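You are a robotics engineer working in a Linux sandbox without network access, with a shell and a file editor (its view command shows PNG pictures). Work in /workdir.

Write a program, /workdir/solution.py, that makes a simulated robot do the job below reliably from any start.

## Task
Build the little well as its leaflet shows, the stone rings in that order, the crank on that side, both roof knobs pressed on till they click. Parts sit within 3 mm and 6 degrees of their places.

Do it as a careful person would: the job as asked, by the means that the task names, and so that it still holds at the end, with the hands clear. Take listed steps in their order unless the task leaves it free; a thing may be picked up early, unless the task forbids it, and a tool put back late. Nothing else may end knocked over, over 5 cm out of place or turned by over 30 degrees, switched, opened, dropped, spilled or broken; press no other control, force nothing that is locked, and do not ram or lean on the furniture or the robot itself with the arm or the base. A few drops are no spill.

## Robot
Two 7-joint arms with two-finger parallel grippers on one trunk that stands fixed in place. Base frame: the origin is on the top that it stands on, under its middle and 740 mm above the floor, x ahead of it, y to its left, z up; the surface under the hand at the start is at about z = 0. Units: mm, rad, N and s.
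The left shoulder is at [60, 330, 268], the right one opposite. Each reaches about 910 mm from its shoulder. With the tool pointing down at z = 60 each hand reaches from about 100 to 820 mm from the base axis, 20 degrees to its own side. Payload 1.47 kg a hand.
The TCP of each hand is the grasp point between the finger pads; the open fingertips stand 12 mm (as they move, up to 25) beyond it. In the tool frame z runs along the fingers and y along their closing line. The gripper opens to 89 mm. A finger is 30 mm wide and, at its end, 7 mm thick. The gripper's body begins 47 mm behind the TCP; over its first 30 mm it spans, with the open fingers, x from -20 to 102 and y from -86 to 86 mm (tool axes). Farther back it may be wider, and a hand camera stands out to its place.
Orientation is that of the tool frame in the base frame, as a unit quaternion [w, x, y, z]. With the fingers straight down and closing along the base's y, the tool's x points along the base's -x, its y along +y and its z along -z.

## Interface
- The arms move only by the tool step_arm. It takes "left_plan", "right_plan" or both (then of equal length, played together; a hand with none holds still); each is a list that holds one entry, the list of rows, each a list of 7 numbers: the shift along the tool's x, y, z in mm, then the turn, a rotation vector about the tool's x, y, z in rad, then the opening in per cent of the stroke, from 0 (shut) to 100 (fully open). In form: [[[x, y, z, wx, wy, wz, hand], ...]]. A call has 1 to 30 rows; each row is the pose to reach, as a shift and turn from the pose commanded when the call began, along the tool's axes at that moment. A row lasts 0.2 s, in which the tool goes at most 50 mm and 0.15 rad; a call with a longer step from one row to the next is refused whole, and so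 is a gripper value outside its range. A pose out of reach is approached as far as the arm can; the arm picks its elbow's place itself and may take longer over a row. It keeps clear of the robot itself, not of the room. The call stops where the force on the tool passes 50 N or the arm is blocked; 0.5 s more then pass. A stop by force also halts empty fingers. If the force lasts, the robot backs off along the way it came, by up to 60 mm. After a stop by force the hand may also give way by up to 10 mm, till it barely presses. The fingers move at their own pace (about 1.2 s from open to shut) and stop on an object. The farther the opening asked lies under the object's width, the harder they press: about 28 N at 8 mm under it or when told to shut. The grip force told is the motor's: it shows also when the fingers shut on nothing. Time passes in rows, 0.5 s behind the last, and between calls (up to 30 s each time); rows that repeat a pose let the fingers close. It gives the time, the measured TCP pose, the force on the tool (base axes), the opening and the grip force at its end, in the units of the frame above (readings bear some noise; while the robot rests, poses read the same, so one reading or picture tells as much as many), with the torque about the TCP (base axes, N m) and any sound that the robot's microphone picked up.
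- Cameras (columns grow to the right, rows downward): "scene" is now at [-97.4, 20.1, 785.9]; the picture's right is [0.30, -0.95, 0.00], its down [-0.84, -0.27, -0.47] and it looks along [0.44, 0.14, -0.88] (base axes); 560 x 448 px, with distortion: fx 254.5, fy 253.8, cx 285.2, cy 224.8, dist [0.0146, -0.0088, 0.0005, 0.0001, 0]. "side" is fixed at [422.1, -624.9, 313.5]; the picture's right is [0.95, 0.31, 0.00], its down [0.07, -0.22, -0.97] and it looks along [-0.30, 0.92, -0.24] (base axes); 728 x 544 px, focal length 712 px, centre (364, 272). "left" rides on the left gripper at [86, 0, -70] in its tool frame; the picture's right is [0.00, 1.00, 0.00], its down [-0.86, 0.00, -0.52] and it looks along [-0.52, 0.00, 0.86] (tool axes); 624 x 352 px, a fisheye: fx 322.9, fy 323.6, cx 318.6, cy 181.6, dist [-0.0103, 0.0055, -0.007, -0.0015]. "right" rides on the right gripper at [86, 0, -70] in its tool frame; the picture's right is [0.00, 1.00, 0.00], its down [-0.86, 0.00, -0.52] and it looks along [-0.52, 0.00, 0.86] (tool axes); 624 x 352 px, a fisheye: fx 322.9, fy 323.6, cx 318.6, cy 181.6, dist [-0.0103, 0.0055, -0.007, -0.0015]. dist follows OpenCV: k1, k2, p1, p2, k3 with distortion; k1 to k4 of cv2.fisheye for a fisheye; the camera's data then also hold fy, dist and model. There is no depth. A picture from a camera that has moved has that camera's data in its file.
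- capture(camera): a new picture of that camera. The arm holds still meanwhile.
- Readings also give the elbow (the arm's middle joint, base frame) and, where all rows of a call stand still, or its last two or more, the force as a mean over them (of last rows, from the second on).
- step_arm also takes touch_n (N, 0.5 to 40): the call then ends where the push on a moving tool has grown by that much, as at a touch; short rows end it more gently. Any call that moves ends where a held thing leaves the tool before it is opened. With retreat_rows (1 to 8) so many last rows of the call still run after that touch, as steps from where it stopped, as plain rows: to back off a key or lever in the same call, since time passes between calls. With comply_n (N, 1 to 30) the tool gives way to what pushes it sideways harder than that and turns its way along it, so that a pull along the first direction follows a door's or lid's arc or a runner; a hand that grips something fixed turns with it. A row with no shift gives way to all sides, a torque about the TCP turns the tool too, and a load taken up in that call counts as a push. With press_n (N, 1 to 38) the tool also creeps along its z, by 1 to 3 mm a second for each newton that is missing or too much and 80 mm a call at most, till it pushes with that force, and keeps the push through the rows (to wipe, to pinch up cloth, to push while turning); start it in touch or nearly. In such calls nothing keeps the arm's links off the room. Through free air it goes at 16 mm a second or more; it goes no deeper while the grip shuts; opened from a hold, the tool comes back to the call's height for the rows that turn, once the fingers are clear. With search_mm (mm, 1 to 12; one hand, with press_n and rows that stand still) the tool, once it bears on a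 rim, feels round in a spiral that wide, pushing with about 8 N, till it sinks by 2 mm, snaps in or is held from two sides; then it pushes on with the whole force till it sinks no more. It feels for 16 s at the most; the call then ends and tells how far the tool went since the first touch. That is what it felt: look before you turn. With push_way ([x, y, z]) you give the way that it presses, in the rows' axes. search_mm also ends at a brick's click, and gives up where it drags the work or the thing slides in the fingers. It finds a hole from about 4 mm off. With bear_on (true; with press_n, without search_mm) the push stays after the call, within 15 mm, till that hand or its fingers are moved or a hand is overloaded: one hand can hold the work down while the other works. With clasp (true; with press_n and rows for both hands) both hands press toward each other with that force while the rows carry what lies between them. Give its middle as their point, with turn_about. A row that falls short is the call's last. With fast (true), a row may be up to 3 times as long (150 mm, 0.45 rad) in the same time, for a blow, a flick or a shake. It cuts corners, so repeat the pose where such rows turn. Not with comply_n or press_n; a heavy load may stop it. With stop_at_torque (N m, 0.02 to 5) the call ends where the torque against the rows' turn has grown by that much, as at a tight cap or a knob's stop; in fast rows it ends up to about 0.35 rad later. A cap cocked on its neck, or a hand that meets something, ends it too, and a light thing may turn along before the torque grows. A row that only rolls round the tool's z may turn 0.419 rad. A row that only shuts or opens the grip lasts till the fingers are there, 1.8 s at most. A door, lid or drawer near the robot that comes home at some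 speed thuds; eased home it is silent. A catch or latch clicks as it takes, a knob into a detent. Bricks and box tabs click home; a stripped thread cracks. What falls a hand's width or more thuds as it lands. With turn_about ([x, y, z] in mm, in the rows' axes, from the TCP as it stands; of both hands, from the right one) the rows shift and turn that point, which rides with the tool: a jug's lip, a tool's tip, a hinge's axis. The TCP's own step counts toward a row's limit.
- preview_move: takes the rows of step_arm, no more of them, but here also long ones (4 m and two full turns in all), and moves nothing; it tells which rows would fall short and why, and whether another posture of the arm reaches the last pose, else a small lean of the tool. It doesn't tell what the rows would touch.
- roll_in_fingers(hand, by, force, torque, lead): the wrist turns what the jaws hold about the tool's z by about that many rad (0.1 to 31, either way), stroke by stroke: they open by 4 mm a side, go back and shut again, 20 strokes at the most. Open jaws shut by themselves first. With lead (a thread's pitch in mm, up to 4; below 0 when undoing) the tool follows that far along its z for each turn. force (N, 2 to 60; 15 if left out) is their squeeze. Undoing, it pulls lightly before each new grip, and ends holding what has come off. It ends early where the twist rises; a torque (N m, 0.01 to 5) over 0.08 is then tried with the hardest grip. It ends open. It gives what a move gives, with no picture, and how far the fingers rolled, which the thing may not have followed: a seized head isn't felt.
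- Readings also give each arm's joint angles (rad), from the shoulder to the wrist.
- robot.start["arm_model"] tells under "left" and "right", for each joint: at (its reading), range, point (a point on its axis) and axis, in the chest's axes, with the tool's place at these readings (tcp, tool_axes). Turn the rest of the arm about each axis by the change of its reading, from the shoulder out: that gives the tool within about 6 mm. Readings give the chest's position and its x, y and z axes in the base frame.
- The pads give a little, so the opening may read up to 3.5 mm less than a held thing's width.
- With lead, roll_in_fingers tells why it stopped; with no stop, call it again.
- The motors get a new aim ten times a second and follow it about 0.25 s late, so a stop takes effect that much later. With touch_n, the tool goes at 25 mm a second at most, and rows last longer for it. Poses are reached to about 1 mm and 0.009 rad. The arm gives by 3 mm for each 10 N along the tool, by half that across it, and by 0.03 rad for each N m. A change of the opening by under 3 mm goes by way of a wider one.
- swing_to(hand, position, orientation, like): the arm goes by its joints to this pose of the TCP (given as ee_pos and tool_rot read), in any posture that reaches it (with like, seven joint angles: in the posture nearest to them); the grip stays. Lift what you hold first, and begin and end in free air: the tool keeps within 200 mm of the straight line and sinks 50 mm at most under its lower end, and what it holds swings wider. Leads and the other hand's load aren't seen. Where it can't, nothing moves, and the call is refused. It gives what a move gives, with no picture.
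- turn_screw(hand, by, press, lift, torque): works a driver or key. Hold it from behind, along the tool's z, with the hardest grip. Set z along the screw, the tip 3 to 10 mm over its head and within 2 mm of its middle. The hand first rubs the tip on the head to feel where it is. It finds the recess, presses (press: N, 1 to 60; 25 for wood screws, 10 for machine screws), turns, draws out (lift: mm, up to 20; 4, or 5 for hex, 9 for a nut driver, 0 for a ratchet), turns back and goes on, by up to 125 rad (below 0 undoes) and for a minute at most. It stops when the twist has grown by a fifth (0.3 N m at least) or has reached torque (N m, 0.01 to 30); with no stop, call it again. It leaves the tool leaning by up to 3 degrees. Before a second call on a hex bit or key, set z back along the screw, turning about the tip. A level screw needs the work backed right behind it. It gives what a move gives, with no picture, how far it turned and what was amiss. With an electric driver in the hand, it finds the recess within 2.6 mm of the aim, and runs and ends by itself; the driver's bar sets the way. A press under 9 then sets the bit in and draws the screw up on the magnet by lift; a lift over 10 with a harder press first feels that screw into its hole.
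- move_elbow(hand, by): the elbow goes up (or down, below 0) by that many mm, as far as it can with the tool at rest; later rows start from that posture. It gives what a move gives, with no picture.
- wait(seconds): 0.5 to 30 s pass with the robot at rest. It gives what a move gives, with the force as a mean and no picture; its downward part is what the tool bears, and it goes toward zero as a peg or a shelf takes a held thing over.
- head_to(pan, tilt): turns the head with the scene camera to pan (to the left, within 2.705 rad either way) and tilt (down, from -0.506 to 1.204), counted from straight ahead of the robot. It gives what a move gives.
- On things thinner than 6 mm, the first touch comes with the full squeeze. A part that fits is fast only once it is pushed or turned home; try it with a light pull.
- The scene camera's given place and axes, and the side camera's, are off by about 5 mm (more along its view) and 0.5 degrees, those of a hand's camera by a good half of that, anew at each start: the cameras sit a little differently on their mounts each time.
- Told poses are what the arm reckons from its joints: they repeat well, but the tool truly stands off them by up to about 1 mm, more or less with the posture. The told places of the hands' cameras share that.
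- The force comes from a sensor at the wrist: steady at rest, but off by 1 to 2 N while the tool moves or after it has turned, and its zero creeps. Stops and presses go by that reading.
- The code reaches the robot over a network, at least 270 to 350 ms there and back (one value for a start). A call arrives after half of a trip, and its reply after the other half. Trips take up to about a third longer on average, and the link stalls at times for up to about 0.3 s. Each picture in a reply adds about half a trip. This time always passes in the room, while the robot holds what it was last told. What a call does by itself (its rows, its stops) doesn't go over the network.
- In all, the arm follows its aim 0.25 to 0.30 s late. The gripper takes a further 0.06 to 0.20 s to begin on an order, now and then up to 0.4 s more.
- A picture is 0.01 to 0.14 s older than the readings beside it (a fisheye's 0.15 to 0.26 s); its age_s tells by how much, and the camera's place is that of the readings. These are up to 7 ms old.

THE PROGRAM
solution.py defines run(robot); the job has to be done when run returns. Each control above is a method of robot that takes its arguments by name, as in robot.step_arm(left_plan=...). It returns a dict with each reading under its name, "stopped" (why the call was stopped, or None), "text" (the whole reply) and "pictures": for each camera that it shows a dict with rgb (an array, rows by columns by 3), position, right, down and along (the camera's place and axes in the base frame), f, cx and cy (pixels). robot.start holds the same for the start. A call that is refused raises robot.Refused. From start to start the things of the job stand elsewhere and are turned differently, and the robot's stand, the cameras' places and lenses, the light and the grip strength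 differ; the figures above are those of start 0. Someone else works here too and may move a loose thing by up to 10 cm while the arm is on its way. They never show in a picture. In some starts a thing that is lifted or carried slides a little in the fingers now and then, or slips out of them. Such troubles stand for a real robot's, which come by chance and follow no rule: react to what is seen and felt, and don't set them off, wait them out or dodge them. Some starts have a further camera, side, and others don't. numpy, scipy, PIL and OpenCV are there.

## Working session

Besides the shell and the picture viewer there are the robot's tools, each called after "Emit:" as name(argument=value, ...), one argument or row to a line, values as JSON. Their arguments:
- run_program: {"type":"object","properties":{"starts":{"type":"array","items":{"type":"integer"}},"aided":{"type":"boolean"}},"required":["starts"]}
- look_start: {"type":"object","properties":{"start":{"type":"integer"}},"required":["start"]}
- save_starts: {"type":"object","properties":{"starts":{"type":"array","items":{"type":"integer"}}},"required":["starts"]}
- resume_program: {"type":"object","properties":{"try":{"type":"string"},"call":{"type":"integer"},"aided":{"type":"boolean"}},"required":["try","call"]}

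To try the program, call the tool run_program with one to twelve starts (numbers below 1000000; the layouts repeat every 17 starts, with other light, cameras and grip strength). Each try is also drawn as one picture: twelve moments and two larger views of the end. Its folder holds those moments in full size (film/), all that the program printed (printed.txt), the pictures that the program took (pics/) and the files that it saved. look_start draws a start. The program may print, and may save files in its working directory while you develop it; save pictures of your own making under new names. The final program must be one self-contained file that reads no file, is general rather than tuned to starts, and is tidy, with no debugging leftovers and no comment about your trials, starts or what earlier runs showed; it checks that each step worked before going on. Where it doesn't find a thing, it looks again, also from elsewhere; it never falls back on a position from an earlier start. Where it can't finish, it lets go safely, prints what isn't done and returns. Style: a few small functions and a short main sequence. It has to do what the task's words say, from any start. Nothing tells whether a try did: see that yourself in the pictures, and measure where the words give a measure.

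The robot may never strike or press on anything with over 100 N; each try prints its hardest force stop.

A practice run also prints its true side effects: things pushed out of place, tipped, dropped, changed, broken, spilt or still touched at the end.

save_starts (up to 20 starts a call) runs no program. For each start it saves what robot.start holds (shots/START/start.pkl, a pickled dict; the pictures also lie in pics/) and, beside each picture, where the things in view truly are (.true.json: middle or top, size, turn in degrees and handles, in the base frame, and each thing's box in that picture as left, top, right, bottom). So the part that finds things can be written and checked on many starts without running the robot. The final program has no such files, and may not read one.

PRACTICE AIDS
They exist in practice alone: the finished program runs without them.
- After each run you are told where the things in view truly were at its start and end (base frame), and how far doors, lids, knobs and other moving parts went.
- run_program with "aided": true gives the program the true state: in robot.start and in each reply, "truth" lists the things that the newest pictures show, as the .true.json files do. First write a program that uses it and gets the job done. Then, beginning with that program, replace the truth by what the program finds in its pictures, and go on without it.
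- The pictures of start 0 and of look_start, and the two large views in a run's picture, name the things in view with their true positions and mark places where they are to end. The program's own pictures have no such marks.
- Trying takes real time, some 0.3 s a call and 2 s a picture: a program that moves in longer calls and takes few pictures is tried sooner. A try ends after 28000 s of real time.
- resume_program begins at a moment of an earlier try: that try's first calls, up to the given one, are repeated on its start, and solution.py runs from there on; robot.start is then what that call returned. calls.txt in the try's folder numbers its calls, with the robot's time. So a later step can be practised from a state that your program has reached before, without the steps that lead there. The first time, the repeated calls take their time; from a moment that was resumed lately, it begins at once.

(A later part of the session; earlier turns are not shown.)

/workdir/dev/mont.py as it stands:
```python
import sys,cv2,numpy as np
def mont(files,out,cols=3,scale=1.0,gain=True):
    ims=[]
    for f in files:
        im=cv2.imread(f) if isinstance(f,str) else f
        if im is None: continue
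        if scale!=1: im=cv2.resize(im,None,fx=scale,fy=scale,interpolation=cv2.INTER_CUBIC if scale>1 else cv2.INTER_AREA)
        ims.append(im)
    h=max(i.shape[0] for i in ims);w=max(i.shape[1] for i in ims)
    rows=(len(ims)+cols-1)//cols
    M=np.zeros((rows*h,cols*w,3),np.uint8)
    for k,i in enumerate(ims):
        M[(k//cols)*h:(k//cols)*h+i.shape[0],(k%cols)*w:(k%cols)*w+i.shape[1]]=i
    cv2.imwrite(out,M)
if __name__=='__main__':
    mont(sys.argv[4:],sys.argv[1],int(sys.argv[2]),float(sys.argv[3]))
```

```bash
cd /workdir && cat src/30_sight.py src/40_arm.py
```

```text
# ---------------------------------------------------------------- pictures and fitting shapes to them

def camera_pose(picture):
    return np.vstack([np.column_stack([picture[key] for key in ("right", "down", "along", "position")]), (0, 0, 0, 1)])


class View:
    """A picture from an arm's fisheye camera, with the tool's pose and what the arm itself hides."""

    def __init__(self, picture, arm):
        self.told = camera_pose(picture)
        self.focus = np.array([picture["f"], picture["fy"]])
        self.middle = np.array([picture["cx"], picture["cy"]])
        self.bend = np.r_[1, picture["dist"]][::-1]
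        self.arm, self.tool = arm, arm.pose
        self.screens = placed(arm.pose, fingers(arm.opening)) + arm.solids(range(1, 4))
        self.rgb = cv2.GaussianBlur(picture["rgb"].astype(np.float32), (0, 0), 0.7)
        level = cv2.GaussianBlur(self.rgb, (0, 0), 4) + 0.15 * np.median(self.rgb)
        self.slopes = [cv2.Sobel(self.rgb, -1, dx, 1 - dx, scale=1 / 8) / level for dx in (1, 0)]
        self.noise = float(np.median(norm(self.slopes[0], axis=-1)))
        tint = np.log(self.rgb + 1) @ np.float32([[1 / 3, 1, 0], [1 / 3, -1, 1], [1 / 3, 0, -1]])
        self.tint = tint - np.median(tint[tint[..., 0] > np.percentile(tint[..., 0], 30)], 0)

    @property
    def camera(self):
        return self.told @ self.arm.mount_error

    def project(self, points, camera=None):
        """The pixels of points; those outside the lens's field get one far outside the picture."""
        p = moved(inv(self.camera if camera is None else camera), points)
        off = norm(p[..., :2], axis=-1) + 1e-9
        angle = np.arctan2(off, p[..., 2])
        r = np.where(angle < 1.03, angle * np.polyval(self.bend, angle ** 2), 9)
        return p[..., :2] * (r / off)[..., None] * self.focus + self.middle

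    def frames(self, pixels, rim=3):
        return ((pixels > rim) & (pixels < np.array(self.rgb.shape[1::-1]) - 1 - rim)).all(-1)

    def sees(self, points, screens=()):
        flat = points.reshape(-1, 3)
        clear = ~hidden([*self.screens, *screens], flat, spot(self.camera), 1.0)
        return (self.frames(self.project(flat)) & clear).reshape(points.shape[:-1])


def sample(image, pixels):
    pixels = pixels.astype(np.float32)
    return cv2.remap(image, pixels[..., 0], pixels[..., 1], cv2.INTER_LINEAR, borderMode=cv2.BORDER_REPLICATE)


class Edges:
    """The visible edges of solids in one view, and the picture's edges across each of them."""
    STEP = 0.5

    def __init__(self, solids, view, screens):
        self.view, eye = view, spot(view.camera)
        points, ways = outline(solids, eye, max(1.0, norm(eye - spot(solids[0].pose)) / 120))
        seen = view.sees(points, screens) & ~hidden(solids, points, eye) & (points[:, 2] > 1.5)
        self.share = seen.sum() / max(1, (~hidden(solids, points, eye) & (points[:, 2] > 1.5)).sum())
        self.points, self.pixels = points[seen], view.project(points[seen])
        self.along = unit(view.project(self.points + 0.2 * ways[seen]) - self.pixels)
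        self.across = self.along @ [[0, 1], [-1, 0]]

    def offsets(self, motion=np.eye(4), camera=None):
        """How many pixels each edge moves across itself with this motion of the solids."""
        return ((self.view.project(moved(motion, self.points), camera) - self.pixels) * self.across).sum(1)

    def peaks(self, span):
        """Offsets across the edges, and the strength (0 to 1) of each picture edge that runs alike."""
        steps = np.arange(-np.ceil(span) - 1, np.ceil(span) + 1.1, self.STEP)
        line = self.pixels[:, None] + steps[:, None] * self.across[:, None]
        slope = np.stack([sum(sample(part, line + k * self.along[:, None]) for k in (-1.2, 0, 1.2)) / 3
                          for part in self.view.slopes], -1)
        across = norm((slope * self.across[:, None, None]).sum(-1), axis=-1)
        along = norm((slope * self.along[:, None, None]).sum(-1), axis=-1)
        before, at, after = across[:, :-2], across[:, 1:-1], across[:, 2:]
        clean = np.maximum(at - along[:, 1:-1] - self.view.noise, 0)
        strength = (at > before) & (at >= after)
        exact = steps[1:-1] + self.STEP / 2 * (before - after) / np.minimum(before - 2 * at + after, -1e-9)
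        return exact, strength * clean / (clean + self.view.noise + 0.012)

    def nearest(self, span):
        """The offset of the picture edge that belongs to each edge, and how sure that is."""
        offsets, strength = self.peaks(span)
        merit = strength * np.exp(-(offsets / span) ** 2)
        best = np.arange(len(merit)), merit.argmax(1)
        return np.clip(offsets[best], -2 * span, 2 * span), merit[best]


Fit = namedtuple("Fit", "pose score seen")


def fit(shape, pose, views, reach, screens=(), axes=None, search=True):
    """Moves a shape onto the pictures' edges, by up to reach: three shifts and turns along the axes."""
    reach = np.array(reach, float)
    free = np.flatnonzero(reach)
    pivot = shift(*spot(pose)) if axes is None else axes
    total = np.zeros(6)

    def motion(six):
        return pivot @ twist(six) @ inv(pivot)

    def look():
        every = [Edges(placed(motion(total) @ pose, shape), view, screens) for view in views]
        every = [edges for edges in every if len(edges.points) > 5]
        back = inv(motion(total))
        return every, [np.stack([edges.offsets(motion(total + 0.1 * np.eye(6)[k]) @ back) * 10 for k in free], 1)
                       for edges in every]

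    dice = np.random.default_rng(0)
    for share in (1, 0.3) if search else ():
        every, rates = look()
        if not every:
            return Fit(pose, 0.0, 0.0)
        trials = dice.uniform(-1, 1, (2000, len(free))) * reach[free] * share
        merit = 0
        for edges, rate in zip(every, rates):
            offsets = trials @ rate.T
            strength = edges.peaks(min(np.abs(offsets).max(), 40))[1]
            blur = max(0.7, 0.2 * offsets.std()) / Edges.STEP
            strength = cv2.GaussianBlur(strength, (2 * int(3 * blur) + 1, 1), blur) * 2.5 * blur
            columns = np.rint(offsets / Edges.STEP + strength.shape[1] // 2).astype(int)
            merit += np.minimum(strength, 1)[np.arange(len(rate)), columns.clip(0, strength.shape[1] - 1)].sum(1)
        total[free] += trials[np.argmax(merit)]
    for span in (2.5, 1.8, 1.2, 1.2):
        every, rates = look()
        if not every:
            return Fit(pose, 0.0, 0.0)
        offsets, merit = np.hstack([edges.nearest(span) for edges in every])
        rate, prior = np.vstack(rates), 6 / reach[free] ** 2
        total[free] += np.linalg.solve((rate.T * merit) @ rate + np.diag(prior),
                                       rate.T @ (merit * offsets) - prior * total[free])
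    return Fit(motion(total) @ pose, float(merit.mean()), float(sum(edges.share for edges in every)))


def calibrate(arm, shape, pose, views):
    """Works out how the arm's camera truly sits from views of a shape on the table; gives the shape's pose."""
    spread = np.array([5, 5, 5, 0.3, 0.3, 0.3, 50, 50, 0.2, 0.4, 0.4, 10])
    for reach in (12, 2):
        seen = [fit(shape, pose, [view], (reach, reach, reach, 1, 1, 3)).pose for view in views]
        every = [Edges(placed(at, shape), view, ()) for at, view in zip(seen, views)]
        level = shift(*spot(pose)[:2]) @ turn(z=heading(pose))

        def misses(x):
            return np.hstack([edges.offsets(level @ twist(x[6:]) @ inv(at), edges.view.told @ twist(x[:6]))
                              * 12 / np.sqrt(len(edges.points)) for at, edges in zip(seen, every)] + [x / spread])

        found = least_squares(misses, np.zeros(12)).x
        arm.mount_error, pose = twist(found[:6]), level @ twist(found[6:])
    return pose


def likeness(paint, tints):
    middle, spread = PAINTS[paint]
    return np.exp(-(((tints - middle) / spread) ** 2).sum(-1) / 2)


def paint_match(kind, pose, views, screens):
    """How well the pictures show the kind's paint where the part would be, from 0 to 1."""
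    probes = moved(pose, kind.probes)
    tints = np.vstack([sample(view.tint, view.project(probes)[None])[0][view.sees(probes, screens)] for view in views])
    return likeness(kind.paint, tints).sum() / (len(tints) + 0.5)


class Plan:
    """A piece of the table seen from above, put together from views for any height."""
    CELL = 2

    def __init__(self, views, middle, half, screens):
        self.views, self.screens, self.layers = views, screens, {}
        self.cells = grid(*(np.arange(m - h, m + h, self.CELL) for m, h in zip(middle, half)), [0])[:, :, 0]

    def layer(self, height):
        """For each view what it sees and its tints; and the edges of all, as vectors of twice their angle."""
        if height not in self.layers:
            points, seen, tints, edges = self.cells + (0, 0, height), [], [], 0
            for view in self.views:
                coarse = np.float32(view.sees(points[::3, ::3], self.screens))
                seen.append(cv2.resize(cv2.erode(coarse, None), points.shape[1::-1]))
                pixels = view.project(points)
                tints.append(sample(view.tint, pixels))
                across, down = (sample(slope, pixels) for slope in view.slopes)
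                u, v = (np.gradient(pixels, axis=axis).astype(np.float32) for axis in (0, 1))
                slope = across * (u[..., :1] + 1j * v[..., :1]) + down * (u[..., 1:] + 1j * v[..., 1:])
                strength = np.maximum(np.sqrt((across ** 2 + down ** 2).sum(-1)) - view.noise, 0)
                way = (slope ** 2).sum(-1)
                edges += seen[-1] * way / (abs(way) + 1e-9) * strength / (strength + view.noise + 0.012)
            shares = np.array(seen) / (sum(seen) + 0.3)
            edges = np.stack([edges.real, edges.imag], -1) / (sum(seen) + 0.3)[..., None]
            self.layers[height] = shares, np.array(tints), cv2.GaussianBlur(edges, (0, 0), 0.7).view(np.complex64)[..., 0]
        return self.layers[height]

    def read(self, maps, points, spots):
        """The values of maps (one for each point) at the points, when these are set down at each spot."""
        cells = spots[:, None] + np.rint(points[:, :2] / self.CELL).astype(int)
        cells = cells.clip(0, np.array(self.cells.shape[:2]) - 1)
        return np.stack([one[cells[:, k, 0], cells[:, k, 1]] for k, one in enumerate(maps)], 1)

    def guesses(self, kind, rest, yaws, count=6):
        """Poses in which a part that rests like this may lie, the likeliest first."""
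        solids, probes, above = placed(rest, kind.shape), moved(rest, kind.probes), np.array([0, 0, 1e4])
        points, ways = outline(solids, above, 1)
        keep = np.flatnonzero(~hidden(solids, points, above) & (abs(ways[:, 2]) < 0.9) & (points[:, 2] < 70))
        keep = keep[::len(keep) // 80 + 1]
        points, ways = points[keep], unit(ways[keep, :2]) @ (1, 1j)
        edges = [self.layer(5 * round(z / 5))[2] for z in points[:, 2]]
        shares, tints, _ = self.layer(5 * round(probes[:, 2].mean() / 5))
        paint = (shares * likeness(kind.paint, tints)).sum(0)
        painted, found = np.argwhere(paint > 0.25), []
        for yaw in yaws:
            turned = moved(turn(z=yaw), probes)
            spots = painted - np.rint(turned[len(turned) // 2, :2] / self.CELL).astype(int)
            match = self.read([paint] * len(probes), turned, spots).mean(1)
            spots, match = spots[match > 0.25], match[match > 0.25]
            wanted = -(ways * np.exp(1j * np.radians(yaw))) ** 2
            merit = (self.read(edges, moved(turn(z=yaw), points), spots) * wanted.conj()).real.mean(1) * np.sqrt(match)
            found += [(merit[k], *(self.cells[0, 0, :2] + spots[k] * self.CELL), yaw) for k in np.argsort(-merit)[:400]]
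        poses = []
        for _, x, y, yaw in sorted(found, reverse=True):
            pose = shift(x, y) @ turn(z=yaw) @ rest
            if all(np.abs(moved(pose, kind.probes) - moved(other, kind.probes)).max() > 12 for other in poses):
                poses.append(pose)
                if len(poses) == count:
                    break
        return poses


def settle(kind, pose, views, screens, reach=(4, 4, 0, 0, 0, 4), axes=None):
    """Fits a part to the views; the score also counts its paint, and is nil where little of it is seen."""
    found = fit(kind.shape, pose, views, reach, screens, axes)
    paint = paint_match(kind, found.pose, views, screens)
    return found._replace(score=found.score * np.sqrt(paint) * min(1, found.seen / 0.6))


def table_edge(view, beyond):
    """The strength and y of the longest step from light to dark that runs along x, beyond a given y."""
    cells = grid(spot(view.camera)[0] + np.arange(-200, 200, 8), np.arange(beyond, beyond + 500), [0])[:, :, 0]
    light = np.where(view.sees(cells), sample(view.tint[..., 0], view.project(cells)), np.nan)
    drop = np.sort(np.nan_to_num(light[:, :-6] - light[:, 6:], nan=-1), 0)[-24:].mean(0, where=np.arange(24)[:, None] < 8)
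    return drop.max(), beyond + 3 + drop.argmax()
# ---------------------------------------------------------------- an arm

class Trouble(Exception):
    """A step didn't work out; it may be tried anew."""


def wrap(angle):
    return (angle + np.pi) % (2 * np.pi) - np.pi


class Arm:
    """Kinematics, clear paths and the moves of one arm. The room gives the solids to keep clear of."""

    def __init__(self, robot, name, room):
        self.robot, self.name, self.room = robot, name, room
        self.reply = robot.start
        self.grip, self.aim = self.opening, self.pose
        self.mount_error = np.eye(4)
        self.load = np.zeros((0, 4))
        model = robot.start["arm_model"][name]
        chest = shift(*robot.start["chest position"])
        chest[:3, :3] = np.transpose(robot.start["chest axes"])
        self.limits = np.array(model["range"])
        self.axes, self.pivots = unit(model["axis"] @ chest[:3, :3].T), moved(chest, model["point"])
        tool = shift(*model["tcp"])
        tool[:3, :3] = np.transpose(model["tool_axes"])
        upright = self.links(-np.array(model["at"]))
        self.flange = upright[7] @ chest @ tool
        self.axes = np.array([link[:3, :3] @ axis for link, axis in zip(upright, self.axes)])
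        self.pivots = np.array([moved(link, pivot) for link, pivot in zip(upright, self.pivots)])
        self.foot = self.pivots[0] * (1, 1, 0)
        outward = np.array([1, np.sign(self.foot[1]), 1])
        self.spheres = np.array([(link, *(self.foot + outward * point), radius)
                                 for link, a, b, radius in LINKS for point in np.linspace(a, b, 3)])
        self.column = [rod(64, (0, 14), shift(*self.foot)), rod(50, (0, 200), shift(*self.foot)),
                       box((-105, 0), (-35, 35), (0, 70), shift(*self.foot))]
        self.mount = inv(self.pose) @ camera_pose(robot.start["pictures"][name])

    def reading(self, key):
        return np.array(self.reply[f"{self.name}_{key}"], float)

    @property
    def pose(self):
        pose = shift(*self.reading("ee_pos"))
        pose[:3, :3] = Rotation.from_quat(np.roll(self.reading("tool_rot"), -1)).as_matrix()
        return pose

    @property
    def joints(self):
        return self.reading("joint angles")

    @property
    def opening(self):
        return float(self.reading("gripper_width"))

    def links(self, joints):
        """How each link has moved at these joint angles (of any number of postures)."""
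        turns = Rotation.from_rotvec((joints[..., None] * self.axes).reshape(-1, 3)).as_matrix()
        steps = np.tile(np.eye(4), (*joints.shape, 1, 1))
        steps[..., :3, :3] = turns.reshape(*joints.shape, 3, 3)
        steps[..., :3, 3] = self.pivots - (steps[..., :3, :3] @ self.pivots[..., None])[..., 0]
        links = [np.broadcast_to(np.eye(4), (*joints.shape[:-1], 4, 4))]
        for k in range(7):
            links.append(links[-1] @ steps[..., k, :, :])
        return np.stack(links, -3)

    def tools(self, joints):
        return self.links(joints)[..., 7, :, :] @ self.flange

    def converge(self, joints, poses, rounds=14):
        """The nearest postures that reach the poses, and by how much they miss."""
        for _ in range(rounds):
            links = self.links(joints)
            tools = links[:, 7] @ self.flange
            axes = (links[:, :7, :3, :3] @ self.axes[..., None])[..., 0]
            pivots = (links[:, :7, :3, :3] @ self.pivots[..., None])[..., 0] + links[:, :7, :3, 3]
            rates = np.concatenate([np.cross(axes, tools[:, None, :3, 3] - pivots) / 300, axes], -1)
            turns = Rotation.from_matrix(poses[:, :3, :3] @ tools[:, :3, :3].swapaxes(1, 2)).as_rotvec()
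            miss = np.concatenate([(poses - tools)[:, :3, 3] / 300, turns], -1)
            step = (rates @ np.linalg.solve(rates.swapaxes(1, 2) @ rates + 1e-3 * np.eye(6), miss[..., None]))[..., 0]
            joints = joints + step / np.maximum(1, 2 * np.abs(step).max(1, keepdims=True))
        return joints, 300 * norm(miss, axis=1)

    def body(self, joints):
        """The middles of the links' spheres."""
        links = self.links(joints)[..., self.spheres[:, 0].astype(int), :, :]
        return (links[..., :3, :3] @ self.spheres[:, 1:4, None])[..., 0] + links[..., :3, 3]

    def solids(self, links):
        """The column and these links, as they stand."""
        return self.column + [ball(radius, middle) for middle, (link, *_, radius) in zip(self.body(self.joints), self.spheres)
                              if link in links]

    def link_room(self, joints, solids):
        """How far the arm keeps from the solids and, with the hand, from itself."""
        link, radius, body = self.spheres[:, 0], self.spheres[:, 4], self.body(joints)
        room = (distance(solids, body[:, link > 1]) - radius[link > 1]).min(1)
        hand = hand_spheres(self.grip)
        hand, tools = hand[hand[:, 3] > 10], self.tools(joints)
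        outer = np.concatenate([body[:, link > 4], hand[:, :3] @ tools[:, :3, :3].swapaxes(1, 2) + tools[:, None, :3, 3]], 1)
        sizes = np.r_[radius[link > 4], hand[:, 3]]
        apart = norm(outer[:, :, None] - body[:, None, link < 4], axis=-1) - sizes[:, None] - radius[link < 4]
        return np.minimum(room, np.minimum(apart.min((1, 2)), (distance(self.column, outer) - sizes).min(1)))

    @staticmethod
    def hand_room(tools, spheres, solids):
        """How far spheres that ride on the tool keep from the solids at each of its poses."""
        points = spheres[:, :3] @ tools[:, :3, :3].swapaxes(1, 2) + tools[:, None, :3, 3]
        return (distance(solids, points) - spheres[:, 3]).min(1)

    def postures(self, poses):
        """A good posture for each pose, and its cost: infinite where there is none."""
        poses, swivels = np.array(poses), np.array([-2, -1.4, -0.9, -0.5, -0.2, 0, 0.2, 0.5, 0.9, 1.4, 2])
        wrists = poses[:, :3, 3] - 200 * poses[:, :3, 2] - self.foot
        reach = np.clip(norm(wrists[:, :2], axis=1) / 700, 0.3, 0.9)[:, None]
        seeds = np.zeros((len(poses), len(swivels), 7))
        seeds[..., 0], seeds[..., 2] = np.arctan2(wrists[:, 1], wrists[:, 0])[:, None] - swivels, swivels
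        seeds[..., 1], seeds[..., 3], seeds[..., 5] = 2.2 * reach - 1.4, 3.6 - 2.4 * reach, 1.2
        seeds[..., ::2] *= self.axes[::2, 2]
        seeds, goals = seeds.reshape(-1, 7), np.repeat(poses, len(swivels), 0)
        twisted = self.tools(seeds)[:, :3, :3].swapaxes(1, 2) @ goals[:, :3, :3]
        seeds[:, 6] = self.axes[6, 2] * np.arctan2(twisted[:, 1, 0] - twisted[:, 0, 1], twisted[:, 0, 0] + twisted[:, 1, 1])
        joints, miss = self.converge(seeds, goals)
        joints[:, ::2] = wrap(joints[:, ::2])
        spare = np.minimum(joints - self.limits[:, 0], self.limits[:, 1] - joints)
        room = self.link_room(joints, self.room.fixed())
        cost = (np.abs(joints - self.joints) @ [2, 2, 2, 2, 1, 1, 0.6] + 2 * joints[:, 4] ** 2 + joints[:, 2] ** 2
                + 150 * (np.maximum(0.35 - spare, 0) ** 2).sum(1) + (np.maximum(55 - room, 0) / 9) ** 2)
        cost[(miss > 1) | (spare.min(1) < 0.04) | (room < 12) | (joints[:, 3] < 0.55)] = np.inf
        best = np.arange(len(poses)) * len(swivels) + cost.reshape(len(poses), -1).argmin(1)
        return joints[best], cost[best]

    def follow(self, joints, poses):
        """The postures that the arm takes along a row of poses, and whether it can."""
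        for pose in poses:
            joints, miss = self.converge(joints[-1:], pose[None], 4)
            if miss[0] > 2 or (np.abs(joints[0] - self.limits.mean(1)) > np.ptp(self.limits, axis=1) / 2 - 0.01).any():
                return False
            if self.link_room(joints, self.room.fixed())[0] < 8:
                return False
        return True

    def swing_is_clear(self, a, b):
        """Whether the joints can go straight from a to b; an end that is tight itself allows as much."""
        joints = np.linspace(a, b, int(np.abs(b - a).max() / 0.03) + 3)
        tools, solids = self.tools(joints), self.room.solids()
        hand = np.vstack([hand_spheres(self.grip), self.load])
        rooms = [self.link_room(joints, self.room.fixed()), self.hand_room(tools, hand, solids + self.column)]
        ramp = np.minimum(np.arange(len(joints)), 6)
        return all((room >= np.minimum(np.minimum(room[0] + ramp, room[-1] + ramp[::-1]) - 1.5, 14)).all() for room in rooms)

    def route(self, goal):
        """Postures that lead to the goal posture without touching anything, or None."""
        start, ends = self.joints, self.tools(np.array([self.joints, goal]))
        if self.swing_is_clear(start, goal):
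            return [goal]
        between = self.tools((start + goal) / 2)
        rises = (25, 60, 110, 170, 240)
        offers = [shift(dx, dy, dz) @ pose for dz in rises for pose in (*ends, between)
                  for dx, dy in ((0, 0), (60, -50), (-40, -70))]
        offers += [shift(*(self.foot + (300, dy, dz))) @ turn(z=yaw) @ DOWN
                   for dy in (-150, 0) for dz in (260, 380) for yaw in (90, 180, 270)]
        joints, cost = self.postures(offers)
        joints = joints[np.isfinite(cost)]
        solids = self.room.solids() + self.column
        joints = joints[self.hand_room(self.tools(joints), np.vstack([hand_spheres(self.grip), self.load]), solids) > 12]
        nodes = [start, *joints, goal]
        places = self.tools(np.array(nodes))[:, :3, 3]
        lengths = norm(np.array(nodes)[:, None] - nodes, axis=-1) + norm(places[:, None] - places, axis=-1) / 150 + 0.5
        known = {}
        for count in (1, 2, 3):
            chains = [(0, *middle, len(nodes) - 1) for middle in itertools.permutations(range(1, len(nodes) - 1), count)]
            for chain in sorted(chains, key=lambda chain: lengths[chain[:-1], chain[1:]].sum()):
                legs = sorted(zip(chain, chain[1:]), key=lambda leg: (known.get(leg, True), leg not in known))
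                for leg in legs:
                    if leg not in known and len(known) < 400:
                        known[leg] = self.swing_is_clear(nodes[leg[0]], nodes[leg[1]])
                    if not known.get(leg):
                        break
                else:
                    return [nodes[k] for k in chain[1:]]
        return None

    def call(self, control, aim, **arguments):
        """Runs a control that leads to the aim, and returns why it was stopped, if it was."""
        try:
            self.reply = getattr(self.robot, control)(**arguments)
        except self.robot.Refused as refusal:
            raise Trouble(f"the robot refused a move: {refusal}") from None
        miss = untwist(inv(aim) @ self.pose)
        self.aim = aim if norm(miss[:3]) < 1.5 and norm(miss[3:]) < 1 and not self.reply["stopped"] else self.pose
        return self.reply["stopped"]

    def swing(self, route):
        for joints in route:
            pose = self.tools(joints)
            quaternion = np.roll(Rotation.from_matrix(pose[:3, :3]).as_quat(), 1)
            stop = self.call("swing_to", pose, hand=self.name, position=spot(pose).tolist(),
                             orientation=quaternion.tolist(), like=joints.tolist())
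            if stop or np.abs(self.joints - joints).max() > 0.8:
                raise Trouble(f"a swing went astray: {stop}")

    def travel(self, poses, costs=0, then=None):
        """Swings to the best of the poses that can be reached, and returns its index.

        then gives for each pose one that the tool must be able to go on to in a straight line."""
        poses = np.array(poses)
        hand = np.vstack([hand_spheres(self.grip), self.load])
        clear = np.flatnonzero(self.hand_room(poses, hand, self.room.solids() + self.column) > 3)
        if len(clear):
            joints, cost = self.postures(poses[clear])
            cost += (costs + np.zeros(len(poses)))[clear]
            routes = 0
            for k in np.argsort(cost)[:np.isfinite(cost).sum()]:
                if then is None or self.follow(joints[k:k + 1], straight(poses[clear[k]], then[clear[k]], 20)):
                    route, routes = self.route(joints[k]), routes + 1
                    if route:
                        self.swing(route)
                        return clear[k]
                    if routes == 4:
                        break
        raise Trouble("found no clear way")

    def step(self, poses, **options):
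        sixes = [untwist(inv(self.aim) @ pose) for pose in poses]
        rows = [[*six[:3].tolist(), *np.radians(six[3:]).tolist(), 100 * min(self.grip / FULLY_OPEN, 1)] for six in sixes]
        return self.call("step_arm", poses[-1], **{f"{self.name}_plan": [rows]}, **options)

    def move(self, pose, stride=25, **options):
        """Goes straight to a near pose, and returns why it was stopped, if it was."""
        return self.step(straight(self.aim, pose, stride)[:30], **options)

        self.grip = opening
        return self.step([self.aim])

    def look(self):
        return View(self.robot.capture(camera=self.name)["pictures"][self.name], self)

    def view_poses(self, target, ways, distances):
        """Tool poses whose camera looks at the target along one of the ways, in any roll."""
        poses = []
        for way, far, roll in itertools.product(ways, distances, range(0, 360, 30)):
            camera = shift(*(target - far * way))
            camera[:3, :3] = Rotation.align_vectors([way], [[0, 0, 1]])[0].as_matrix()
            poses.append(camera @ turn(z=roll) @ inv(self.mount))
        return np.array(poses)


def straight(a, b, stride):
    """Poses from a (left out) to b, at most a stride and 7 degrees apart."""
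    six = untwist(inv(a) @ b)
    count = int(max(norm(six[:3]) / stride, norm(six[3:]) / 7)) + 1
    return [a @ twist(six * k / count) for k in range(1, count + 1)]
```

```bash
cd /workdir && cat src/50_room.py src/60_job.py dev/log.py build.sh
```

```text
# ---------------------------------------------------------------- finding things

SURE = 0.24  # a fit that scores less isn't believed


class Thing:
    def __init__(self, name, pose=None):
        self.name, self.kind, self.pose = name, KINDS[name], pose

    @property
    def solids(self):
        return [] if self.pose is None else placed(self.pose, self.kind.shape)


class Room:
    """What is known of the place. Things not known are taken to be no higher than the clutter."""

    def __init__(self):
        self.wall, self.wall_strength, self.clutter = 2000, 0.12, 275
        self.base, self.leaflet, self.block = Thing("base"), Thing("leaflet"), Thing("block")
        self.idle_arm, self.parts, self.views = [], [], []

    def fixed(self):
        return [box((-500, 1500), (self.wall, self.wall + 500), (0, 1500)), *HEAD_POLE, *self.idle_arm, *self.leaflet.solids[:1]]

    def things(self, but=()):
        return [solid for thing in (self.base, self.block, *self.parts) if thing not in but for solid in thing.solids]

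    def solids(self):
        return [*self.fixed(), *self.things(), box((-500, 1500), (-1500, 1500), (-50, self.clutter))]

    def obstacles(self, but=()):
        return [*self.fixed(), *self.things(but), box((-500, 1500), (-1500, 1500), (-50, 0))]

    def note(self, view):
        """Keeps a view of the table, and takes the wall to stand just behind the table's edge in it."""
        self.views.append(view)
        strength, edge = table_edge(view, int(spot(view.camera)[1]) + 30)
        if strength > self.wall_strength:
            self.wall, self.wall_strength = edge + 5, strength

    def search(self, thing, views, middle, half, yaws=None):
        """The best fit for a thing within half of the middle, apart from the other things."""
        kind, others = thing.kind, self.things([thing])
        plan = Plan(views, middle[:2], half, HEAD_POLE + others)
        guesses = plan.guesses(kind, np.eye(4), yaws or range(0, kind.period or 1, 5))
        fits = [settle(kind, pose, views, HEAD_POLE + others) for pose in guesses]
        fits = [found for found in fits if np.median(distance(others, moved(found.pose, kind.probes))) > 2]
        return max(fits, key=lambda found: found.score, default=Fit(None, 0, 0))


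def look_down(arm, x, y, heights, turned=0):
    """Takes a picture of the table round a spot, with its long side about along y unless turned."""
    ways = [moved(turn(z=around) @ turn(y=lean), (0, 0, -1)) for around, lean in [(0, 0), *((a, 15) for a in range(0, 360, 60))]]
    poses = arm.view_poses(np.array([x, y, 0]), ways, heights)
    cameras = turn(z=turned) @ poses @ arm.mount
    try:
        arm.travel(poses, 100 * (1 + cameras[:, 2, 2]) + 10 * (1 + poses[:, 2, 2]) + 8 * abs(cameras[:, 0, 0]))
    except Trouble:
        return []
    arm.room.note(arm.look())
    return arm.room.views[-1:]


def park(arm, room):
    arm.travel([shift(*(arm.foot + (270, -50, 350))) @ turn(z=yaw) @ DOWN for yaw in range(-60, 61, 30)])
    room.idle_arm = arm.solids(range(1, 8)) + [ball(110, moved(arm.pose, (20, 0, -70)))]


def find_base(arm, room):
    start = spot(arm.pose)[1] - 100
    for x, dy in itertools.product((280, 480, 150), (0, -250, 250, -500)):
        views = look_down(arm, x, start + dy, (400, 440))
        found = room.search(room.base, views, (x, start + dy), (300, 450)) if views else Fit(None, 0, 0)
        if found.score > SURE:
            room.base.pose = found.pose
            return
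    raise Trouble("didn't find the base")


def find_leaflet(arm, room):
    x, y, _ = spot(room.base.pose)
    for dy in (0, 150, -150, 300, -300):
        look_down(arm, x + 200, y + dy, (400, 440))
        found = room.search(room.leaflet, room.views, (x + 280, y), (160, 500), range(-110, -69))
        if found.score > SURE:
            room.leaflet.pose, room.clutter = found.pose, 170
            return
    raise Trouble("didn't find the leaflet")


def find_posts(room, views):
    """The two posts as they stand in their block."""
    posts = []
    for nest in NESTS:
        fits = [settle(KINDS["post"], room.block.pose @ nest @ turn(z=yaw), views, room.things(), (2, 2, 0, 0, 0, 2))
                for yaw in (0, 180)]
        posts.append(max(fits, key=lambda found: found.score))
    return posts


def find(arm, room, thing, around):
    """Finds a thing on the table in the views so far, or else in new ones, first from over a spot."""
    x, y, _ = spot(room.base.pose)
    lookouts = [(x + dx, y + dy) for dx in (-130, 130) for dy in (-190, 0, 190)]
    lookouts = [around[:2], *sorted(lookouts, key=lambda at: norm(at - around[:2]))]
    for k, at in enumerate(lookouts * 2):
        found = room.search(thing, room.views[-6:], (x, y), (360, 420)) if room.views else Fit(None, 0, 0)
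        if found.score > SURE:
            thing.pose = found.pose
            return
        look_down(arm, *at, (270, 310), 90 * (k >= len(lookouts)))
    raise Trouble(f"didn't find the {thing.name}")


def survey(arm, room):
    x, y, _ = spot(room.base.pose)
    for dx, dy in ((110, 170), (-110, 170), (-130, -150), (110, -150)):
        look_down(arm, x + dx, y + dy, (300, 340))
    find(arm, room, room.block, np.array([x, y + 150]))
    room.parts = [Thing("post", found.pose) for found in find_posts(room, room.views)]
    room.clutter = 55
    for name in ("roof", "beam", "windlass", "red ring", "cream ring", "grey ring", "grey ring", "knob", "knob", "pail"):
        room.parts.append(Thing(name))
        find(arm, room, room.parts[-1], np.array([x - 100, y + 100]))


def calibrate_on_base(arm, room):
    views = []
    for yaw in (90, 180, 270):
        offers = list(itertools.product((0, -20, 20), (115, 145, 185)))
        arm.travel([shift(*spot(room.base.pose)[:2], z) @ turn(z=yaw + more) @ DOWN for more, z in offers],
                   [abs(more) / 4 + z / 4 for more, z in offers])
        views.append(arm.look())
    room.base.pose = calibrate(arm, room.base.kind.shape, room.base.pose, views)
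# ---------------------------------------------------------------- picking and placing

LEANS = np.array([0, 8, -8, 16, -16, 24, -24, 32, -32])
GAP = 7  # between each open finger and the part

# Where a part belongs on the base, and how far above that it first meets what guides it.
Place = namedtuple("Place", "pose depth")


def grasp(kind, lean):
    """The tool's pose in the frame of a part that it holds with this lean about the closing line."""
    width, height, floor = kind.pinch
    aside = np.clip(lean / 2, -9, 9)
    over = (height - floor - (15 - abs(aside)) * np.sin(np.radians(abs(lean)))) / np.cos(np.radians(lean))
    return shift(z=height) @ turn(y=lean) @ DOWN @ shift(aside, 0, over - fingertip(width))


def spins(period):
    return np.array([turn(z=yaw) for yaw in range(0, 360, period or 15)])


def awkwardness(arm, room, part, tools):
    """The cost of having the hand round the part at these poses: infinite if it can't get there untouched."""
    width = part.kind.pinch.width
    spheres = np.vstack([hand_spheres(width), hand_spheres(width + 2 * GAP)])
    solids = room.things([part]) + room.fixed() + arm.column
    clear = np.min([arm.hand_room(shift(z=rise) @ tools, spheres, solids) for rise in (0, 15, 35)], 0)
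    low = arm.hand_room(tools, spheres[spheres[:, 3] > 10], room.solids()[-1:]) < 0
    return np.where(clear > 1, 40 / np.maximum(clear, 1) + 8 * low + arm.postures(tools)[1] / 2, np.inf)


def raised(arm, room, tools):
    """The poses lifted until the hand and its load are well over the things."""
    spheres, solids = np.vstack([hand_spheres(arm.grip), arm.load]), room.things() + room.solids()[-1:]
    rises = np.arange(150, 0, -6)
    clear = np.cumprod([arm.hand_room(shift(z=rise) @ tools, spheres, solids) > 12 for rise in rises], 0)
    return np.array([shift(z=rises[max(count - 1, 0)]) @ tool for count, tool in zip(clear.sum(0), tools)])


def go_over(arm, room, tools, costs):
    """Goes over the best of the poses from which the tool can come straight down; gives its index."""
    best = np.argsort(costs)[:min(12, np.isfinite(costs).sum())]
    if not len(best):
        raise Trouble("the hand doesn't fit there")
    return best[arm.travel(raised(arm, room, tools[best]), costs[best], tools[best])]


def hold_options(arm, room, part, goal):
    """All ways to hold the part, and what each costs in picking it up and in putting it at the goal."""
    kind = part.kind
    holds = spins(kind.period and 180) @ np.array([grasp(kind, lean) for lean in LEANS])[:, None]
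    pick, put = (awkwardness(arm, room, part, pose @ holds.reshape(-1, 4, 4)).reshape(holds.shape[:2])
                 for pose in (part.pose, goal))
    if kind.period < 360:
        put = put.min(1, keepdims=True)
    return holds.reshape(-1, 4, 4), (pick + put + abs(LEANS)[:, None] / 2).ravel()


def look_again(arm, room, part):
    """Finds the part anew under the hand; tells whether it still lay where it was taken to be."""
    view, before = arm.look(), part.pose
    found = settle(part.kind, before, [view], room.things([part]))
    if part.name != "post":
        other = room.search(part, [view], spot(before), (170, 170))
        found = other if other.score > 1.1 * found.score else found
    log('look', part.name, found.score, untwist(inv(before) @ found.pose))
    if found.score > SURE:
        part.pose = found.pose
    else:
        room.views, part.pose = [view], None
        find(arm, room, part, spot(before))
    ends = part.kind.probes[[0, -1]] * bool(part.kind.period)
    return found.score > SURE and np.abs(moved(part.pose, ends) - moved(before, ends)).max() < 8


def descend(arm, pose, slow, force):
    """Comes straight down to the pose until a touch, slowly between the heights over it in slow."""
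    start, heights = spot(arm.pose)[2] - spot(pose)[2], []
    while start > 0 and len(heights) < 30:
        start -= 1.5 if any(low < start < high + 5 for low, high in slow) else 5
        heights.append(max(start, 0))
    return arm.step([shift(z=height) @ pose for height in heights], touch_n=force)


def pick(arm, room, part, goal):
    """Picks the part up, and gives its pose in the tool's frame."""
    width = part.kind.pinch.width
    arm.set_grip(width + 2 * GAP)
    for _ in range(4):
        holds, costs = hold_options(arm, room, part, goal)
        hold = holds[go_over(arm, room, part.pose @ holds, costs)]
        if look_again(arm, room, part):
            break
    else:
        raise Trouble(f"the {part.name} didn't stay put")
    tool = min(part.pose @ spins(part.kind.period) @ hold, key=lambda pose: norm(untwist(inv(arm.pose) @ pose)[3:]))
    if not part.kind.period:
        part.pose = tool @ inv(hold)
    over = shift(z=spot(arm.pose)[2] - spot(tool)[2]) @ tool
    arm.move(over)
    stop = arm.move(tool, 5, touch_n=5)
    log('down', untwist(inv(tool) @ arm.pose), arm.reading('ft_force'))
    if not stop:
        arm.set_grip(0)
    log('shut', arm.opening, untwist(inv(tool) @ arm.pose), arm.reading('ft_force'))
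    if stop or abs(arm.opening - width + 1) > 3.5:
        arm.set_grip(width + 2 * GAP)
        arm.move(over)
        raise Trouble(f"missed the {part.name}")
    DEV('gripped', arm, part)
    held = inv(tool) @ tool @ inv(hold)
    points = outline(placed(held, part.kind.shape), spot(arm.mount), 9)[0]
    arm.load = np.column_stack([points, np.full(len(points), 2)])[::len(points) // 60 + 1]
    arm.grip_width, part.pose = arm.opening, None
    stop = arm.move(raised(arm, room, arm.aim[None])[0], 15)
    log('lifted', stop, arm.opening, arm.reading('ft_force'))
    return held


def measure(arm, room, part, held):
    """From one picture: the held part's pose in the tool's frame; the base's pose is set right too."""
    view = arm.look()
    pinch = view.tool @ shift(*moved(held, (0, 0, part.kind.pinch.height)))
    loose = settle(part.kind, view.tool @ held, [view], room.things(), (5, 1, 8, 1, 10, 1), pinch)
    firm = settle(part.kind, view.tool @ held, [view], room.things(), (2, 1, 0, 0, 0, 0), pinch)
    base = fit(room.base.kind.shape, room.base.pose, [view], (3, 3, 1, 0, 0, 1),
               room.things([room.base]) + placed(firm.pose, part.kind.shape))
    six = lambda found: untwist(inv(pinch) @ found.pose @ inv(view.tool @ held) @ pinch)
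    log('measure loose', loose.score, six(loose), 'firm', firm.score, six(firm)[:2], 'base', base.score, base.seen, untwist(inv(room.base.pose) @ base.pose)[[0, 1, 2, 5]])
    DEV('measure', arm, part, view, held, room.base.pose)
    if base.score > 0.35:
        room.base.pose = base.pose
    return inv(view.tool) @ (loose if loose.score > 1.15 * firm.score else firm).pose


def put(arm, room, part, held, place):
    goals = place.pose @ spins(part.kind.period)
    tools = room.base.pose @ goals @ inv(held)
    goal = goals[go_over(arm, room, tools, awkwardness(arm, room, part, tools))]
    held = measure(arm, room, part, held)
    for _ in range(3):
        arm.move(shift(z=place.depth + 4) @ room.base.pose @ goal @ inv(held), 12)
        held = measure(arm, room, part, held)
        tool = room.base.pose @ goal @ inv(held)
        arm.move(shift(z=place.depth + 4) @ tool)
        log('entry', untwist(inv(shift(z=place.depth + 4) @ tool) @ arm.pose))
        stop = descend(arm, shift(z=-0.5) @ tool, [(place.depth - 2, place.depth + 4), (0, 2)], 5)
        short = spot(arm.pose)[2] - spot(tool)[2]
        log('descend', 'short', short, untwist(inv(tool) @ arm.pose), arm.reading('ft_force'), arm.reply['text'][-200:] if 'click' in arm.reply['text'] else '')
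        if short < 3:
            if stop:
                arm.move(tool)
            break
    else:
        raise Trouble(f"the {part.name} didn't go in")
    arm.set_grip(part.kind.pinch.width + 2 * GAP)
    arm.load, part.pose = arm.load[:0], room.base.pose @ goal
    arm.move(raised(arm, room, arm.aim[None])[0], 15)
    view = arm.look()
    found = settle(part.kind, part.pose, [view], room.things([part]), (3, 3, 3, 0, 0, 3))
    log('check', found.score, found.seen, untwist(inv(part.pose) @ found.pose))
    DEV('check', arm, part, view, part.pose)


def steps():
    rings = ["grey ring", "cream ring", "grey ring", "red ring"]
    return [*((name, Place(SHAFT @ shift(z=12 + 12 * k), 48 - 12 * k)) for k, name in enumerate(rings)),
            ("pail", Place(SEAT @ shift(z=12), 7.4)),
            *(("post", Place(socket @ shift(z=12), 20)) for socket in SOCKETS[::-1]),
            ("windlass", Place(shift(0, 8, 83.6), 32)),
            ("beam", Place(shift(0, 20, 124), 45)),
            ("roof", Place(shift(0, 20, 112), 35)),
            *(("knob", Place(socket @ shift(z=155), 14)) for socket in SOCKETS)]


def run(robot):
    room = Room()
    arm = Arm(robot, "left", room)
    hand = hand_spheres(arm.opening)
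    room.wall = 13 + max((arm.body(arm.joints)[:, 1] + arm.spheres[:, 4]).max(), (moved(arm.pose, hand[:, :3])[:, 1] + hand[:, 3]).max())
    park(Arm(robot, "right", room), room)
    find_base(arm, room)
    find_leaflet(arm, room)
    log('wall', room.wall, 'base', untwist(room.base.pose), 'leaflet', untwist(room.leaflet.pose))
    survey(arm, room)
    calibrate_on_base(arm, room)
    log('wall', room.wall, 'base', untwist(room.base.pose), len(room.views))
    loose = list(room.parts)
    for name, place in steps():
        part = next(part for part in loose if part.name == name)
        loose.remove(part)
        DEV('step', arm, room, part)
        held = pick(arm, room, part, room.base.pose @ place.pose)
        put(arm, room, part, held, place)
import pickle, time
np.set_printoptions(precision=2, suppress=True, linewidth=250)
LOG = open('log.txt', 'w') if __name__ != 'solution' else None
RECORD = []
def log(*a):
    print(*[('%.2f' % x if isinstance(x, float) else x) for x in a], file=LOG, flush=True)
_init = View.__init__
def _keep(self, picture, arm):
    _init(self, picture, arm); self.raw = (picture, {k: x for k, x in arm.reply.items() if k not in ('pictures', 'truth')}, arm.mount_error)
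View.__init__ = _keep
def DEV(tag, arm, *a):
    if tag == 'step':
        log('== STEP', a[1].name, 'clock', arm.reply['clock'], 'cpu', time.process_time()); return
    if tag == 'gripped':
        a = (a[0], arm.look(), a[0].pose)
    RECORD.append((tag, a[0].name, a[1].raw, a[2:]))
    pickle.dump(RECORD, open('record.pkl', 'wb'))
_call = Arm.call
def _logged(self, control, aim, **arguments):
    stop = _call(self, control, aim, **arguments)
    for line in self.reply['text'].split('\n'):
        if any(w in line for w in ('leant', 'click', 'thud', 'sound', 'heard')): log('  TEXT', line[:200])
    if stop: log('  STOP', control, stop[:90])
    return stop
Arm.call = _logged
#!/bin/bash
cd /workdir; python3 - "$@" <<'P'
import glob,sys
parts=[open(f).read().strip('\n') for f in sorted(glob.glob('src/*.py'))]+[open(f).read() for f in sys.argv[1:]]
open('solution.py','w').write('\n\n\n'.join(parts)+'\n')
P
python3 -c "import solution"
```

```bash
cd /workdir && cat dev/sheet.py dev/data.py && ls runs/012_start9 runs/012_start9/pics | head -80 && head -30 runs/012_start9/log.txt && cat runs/012_start9/printed.txt | head -40
```

```text
import cv2,glob,sys,numpy as np
sys.path.insert(0,'/workdir/dev')
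from mont import mont
def bright(im):
    f=im.astype(np.float32); g=235/np.percentile(f,99); return np.clip(255*(f*g/255)**0.8,0,255).astype(np.uint8)
if __name__=='__main__':
    run=glob.glob('/workdir/runs/%s*'%sys.argv[1])[0]
    fs=[f for f in sorted(glob.glob(run+'/pics/*.png')) if '/000_' not in f]
    idx=eval(sys.argv[2]); sc=float(sys.argv[3]) if len(sys.argv)>3 else 1; cols=int(sys.argv[4]) if len(sys.argv)>4 else 2
    ims=[]
    for i in idx:
        im=bright(cv2.imread(fs[i]))
        if 'left' in fs[i] or 'right' in fs[i]: im=im[::-1,::-1].copy()
        cv2.putText(im,str(i)+' '+fs[i].split('/')[-1],(3,im.shape[0]-5),0,0.4,(0,255,255))
        ims.append(im)
    mont(ims,'/workdir/dev/m.png',cols,sc)
import sys,glob,pickle,numpy as np,cv2
sys.path.insert(0,'/workdir'); sys.path.insert(0,'/workdir/dev')
import solution as S
from solution import *
from plan import truth,BASE
from ortho import stack
from sheet import bright
np.set_printoptions(precision=2,suppress=True,linewidth=200)
class FakeRobot:
    class Refused(Exception): pass
    def __init__(s,start): s.start=start
def start(s): return pickle.load(open(f'/workdir/shots/{s}/start.pkl','rb'))
def raw(s): return pickle.load(open(sorted(glob.glob(f'/workdir/runs/00[789]_start{s}/data.pkl'))[-1],'rb'))
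def views(s,room=None):
    arm=Arm(FakeRobot(start(s)),'left',room); out=[]
    for tag,pic,rd in raw(s):
        arm.reply=rd; v=View(pic,arm); v.tag=tag; out.append(v)
    return arm,out
def bgr(v): return bright(np.clip(v.rgb,0,255).astype(np.uint8)[...,::-1].copy())
def draw(im,v,solids,col=(0,0,255),sc=1,screens=()):
    eye=spot(v.camera); p,_=outline(solids,eye,1.0); ok=~hidden(solids,p,eye)&v.sees(p,screens)
    for x,y in (v.project(p[ok])+0.5)*sc-0.5:
        im[int(round(y)),int(round(x))]=col
    return im
import re,os
def runtruth(s):
    T={}
    for t in truth(s):
        c=np.array(t['centre'],float); P=shift(c[0],c[1])@turn(z=t['yaw']); n=t['name']
        k={'grey stone ring':'grey ring','cream stone ring':'cream ring','red stone ring':'red ring','toy pail':'pail','well post':'post','windlass':'windlass','tie beam':'beam','well roof':'roof','roof knob':'knob','well leaflet':'leaflet'}.get(n)
        if k=='post': P=P@shift(0,6,5)
        if k=='windlass': P=P@shift(-11.7,-6,0)
        if k: T.setdefault(k,[]).append(P)
    a,b=T['post']; T['block']=[shift(*((spot(a)+spot(b))/2)[:2])@turn(z=heading(a))]
    T['base']=[shift(*BASE[s])@turn(z=-90)]
    if 'leaflet' not in T: T['leaflet']=[{1:shift(633,605)@turn(z=-90),11:shift(638,188)@turn(z=-89)}[s]]
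    T['leaflet']=[T['leaflet'][0]@shift(0,-98,0)]
    return T
def calviews(s,room=None):
    arm,V=views(s,room); f=f'/workdir/dev/cache_cal{s}.pkl'
    if not os.path.exists(f):
        p=calibrate(arm,KINDS['base'].shape,shift(*BASE[s])@turn(z=-90),[v for v in V if v.tag=='base']); pickle.dump((p,arm.mount_error),open(f,'wb'))
    p,arm.mount_error=pickle.load(open(f,'rb'))
    return arm,V,p
runs/012_start9:
calls.txt
film
film.png
log.txt
pics
printed.txt
record.pkl
solution.py

runs/012_start9/pics:
000_left.json
000_left.png
000_right.json
000_right.png
000_scene.json
000_scene.png
000_side.json
000_side.png
005_left.json
005_left.png
008_left.json
008_left.png
011_left.json
011_left.png
015_left.json
015_left.png
017_left.json
017_left.png
020_left.json
020_left.png
023_left.json
023_left.png
026_left.json
026_left.png
030_left.json
030_left.png
035_left.json
035_left.png
037_left.json
037_left.png
040_left.json
040_left.png
044_left.json
044_left.png
049_left.json
049_left.png
053_left.json
053_left.png
055_left.json
055_left.png
062_left.json
062_left.png
066_left.json
066_left.png
071_left.json
071_left.png
076_left.json
076_left.png
078_left.json
078_left.png
082_left.json
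082_left.png
088_left.json
088_left.png
092_left.json
092_left.png
096_left.json
096_left.png
100_left.json
100_left.png
102_left.json
102_left.png
109_left.json
109_left.png
112_left.json
112_left.png
117_left.json
117_left.png
121_left.json
wall 493 base [239.31 153.56   0.     0.     0.   -89.7 ] leaflet [481.97 162.42   0.    -0.    -0.   -91.2 ]
wall 491 base [235.19 150.99  -0.     0.08   0.26 -89.99] 9
== STEP grey ring clock 92.40 cpu 45.49
look grey ring 0.49 [-3.96 -3.71  0.    0.    0.   -0.06]
down [ 0.27 -0.03  0.34  0.11  0.03 -0.21] [-0.1  0.1  0. ]
shut 54.10 [ 0.31  0.11 -0.16 -0.    0.   -0.21] [ 0.   0.1 -0.1]
lifted None 54.10 [ 0.1  0.4 -0.3]
measure loose 0.40 [-0.2  -1.04  0.47 -0.44 -1.4  -0.  ] firm 0.38 [ 0.14 -1.12] base 0.56 0.60 [-0.1   0.13  0.43  0.18]
measure loose 0.41 [-0.18  0.41  0.54 -0.06 -1.62 -0.  ] firm 0.39 [0.21 0.36] base 0.54 0.57 [-0.15  0.06 -0.25  0.05]
entry [-0.23  0.33 -0.41  0.14 -0.06  0.24]
  STOP step_arm stopped in row 17 (left hand): the force on the tool changed by as much as was asked; the 
descend short 1.81 [-0.32  0.37 -1.81  0.14 -0.06  0.24] [ 0.1 -0.4  0.1] 
check 0.19 0.70 [1.51 1.12 2.81 0.   0.   0.  ]
== STEP cream ring clock 123.60 cpu 48.16
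look cream ring 0.53 [ 2.22  2.31  0.    0.    0.   -0.03]
down [-0.3   0.15  0.16  0.   -0.07  0.17] [-0.1 -0.2 -0.1]
shut 52.50 [-0.31  0.15  0.06 -0.1  -0.12  0.17] [-0.3  0.   0.3]
lifted None 52.50 [-0.1  0.2 -0.1]
measure loose 0.35 [-3.26  0.05  1.33 -0.13 -1.68  0.02] firm 0.29 [-1.74  0.12] base 0.62 0.54 [ 0.41  0.03  0.25 -0.25]
measure loose 0.36 [-0.32 -0.33 -0.17 -0.3   0.07  0.03] firm 0.35 [-0.46 -0.35] base 0.66 0.42 [-0.39  0.15  0.24  0.05]
entry [-0.35 -0.13  0.27  0.13 -0.08 -0.1 ]
  STOP step_arm stopped in row 6 (left hand): the force on the tool changed by as much as was asked; the c
descend short 33.87 [ -3.58  -0.17 -33.68   0.13  -0.08  -0.1 ] [-0.5 -0.1 -0.1] 
measure loose 0.35 [ 0.52  0.26 -0.24 -0.11  0.25  0.01] firm 0.35 [0.26 0.26] base 0.66 0.42 [ 0.18 -0.18 -0.02 -0.  ]
entry [ 0.27 -0.09  0.    0.13 -0.07 -0.  ]
descend short 1.17 [-0.45 -0.08 -1.12  0.07 -0.18 -0.1 ] [-0.1 -0.2  2.9] 
check 0.42 0.70 [ 1.73  1.59  3.24  0.    0.   -0.01]
== STEP grey ring clock 158.00 cpu 51.37
look grey ring 0.49 [-4.86 -4.24  0.    0.    0.   -0.06]
down [-0.23 -0.02  0.54  0.18 -0.14 -0.03] [ 0.1 -0.1  0. ]
Traceback (most recent call last):
  File "solution.py", line 1077, in run
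    put(arm, room, part, held, place)
    ~~~^^^^^^^^^^^^^^^^^^^^^^^^^^^^^^
  File "solution.py", line 1038, in put
    raise Trouble(f"the {part.name} didn't go in")
<run_path>.Trouble: the pail didn't go in
```

```bash
cd /workdir && python3 dev/sheet.py 012_start9 "range(-6,0)" 1 3
```

```text
(no output)
```

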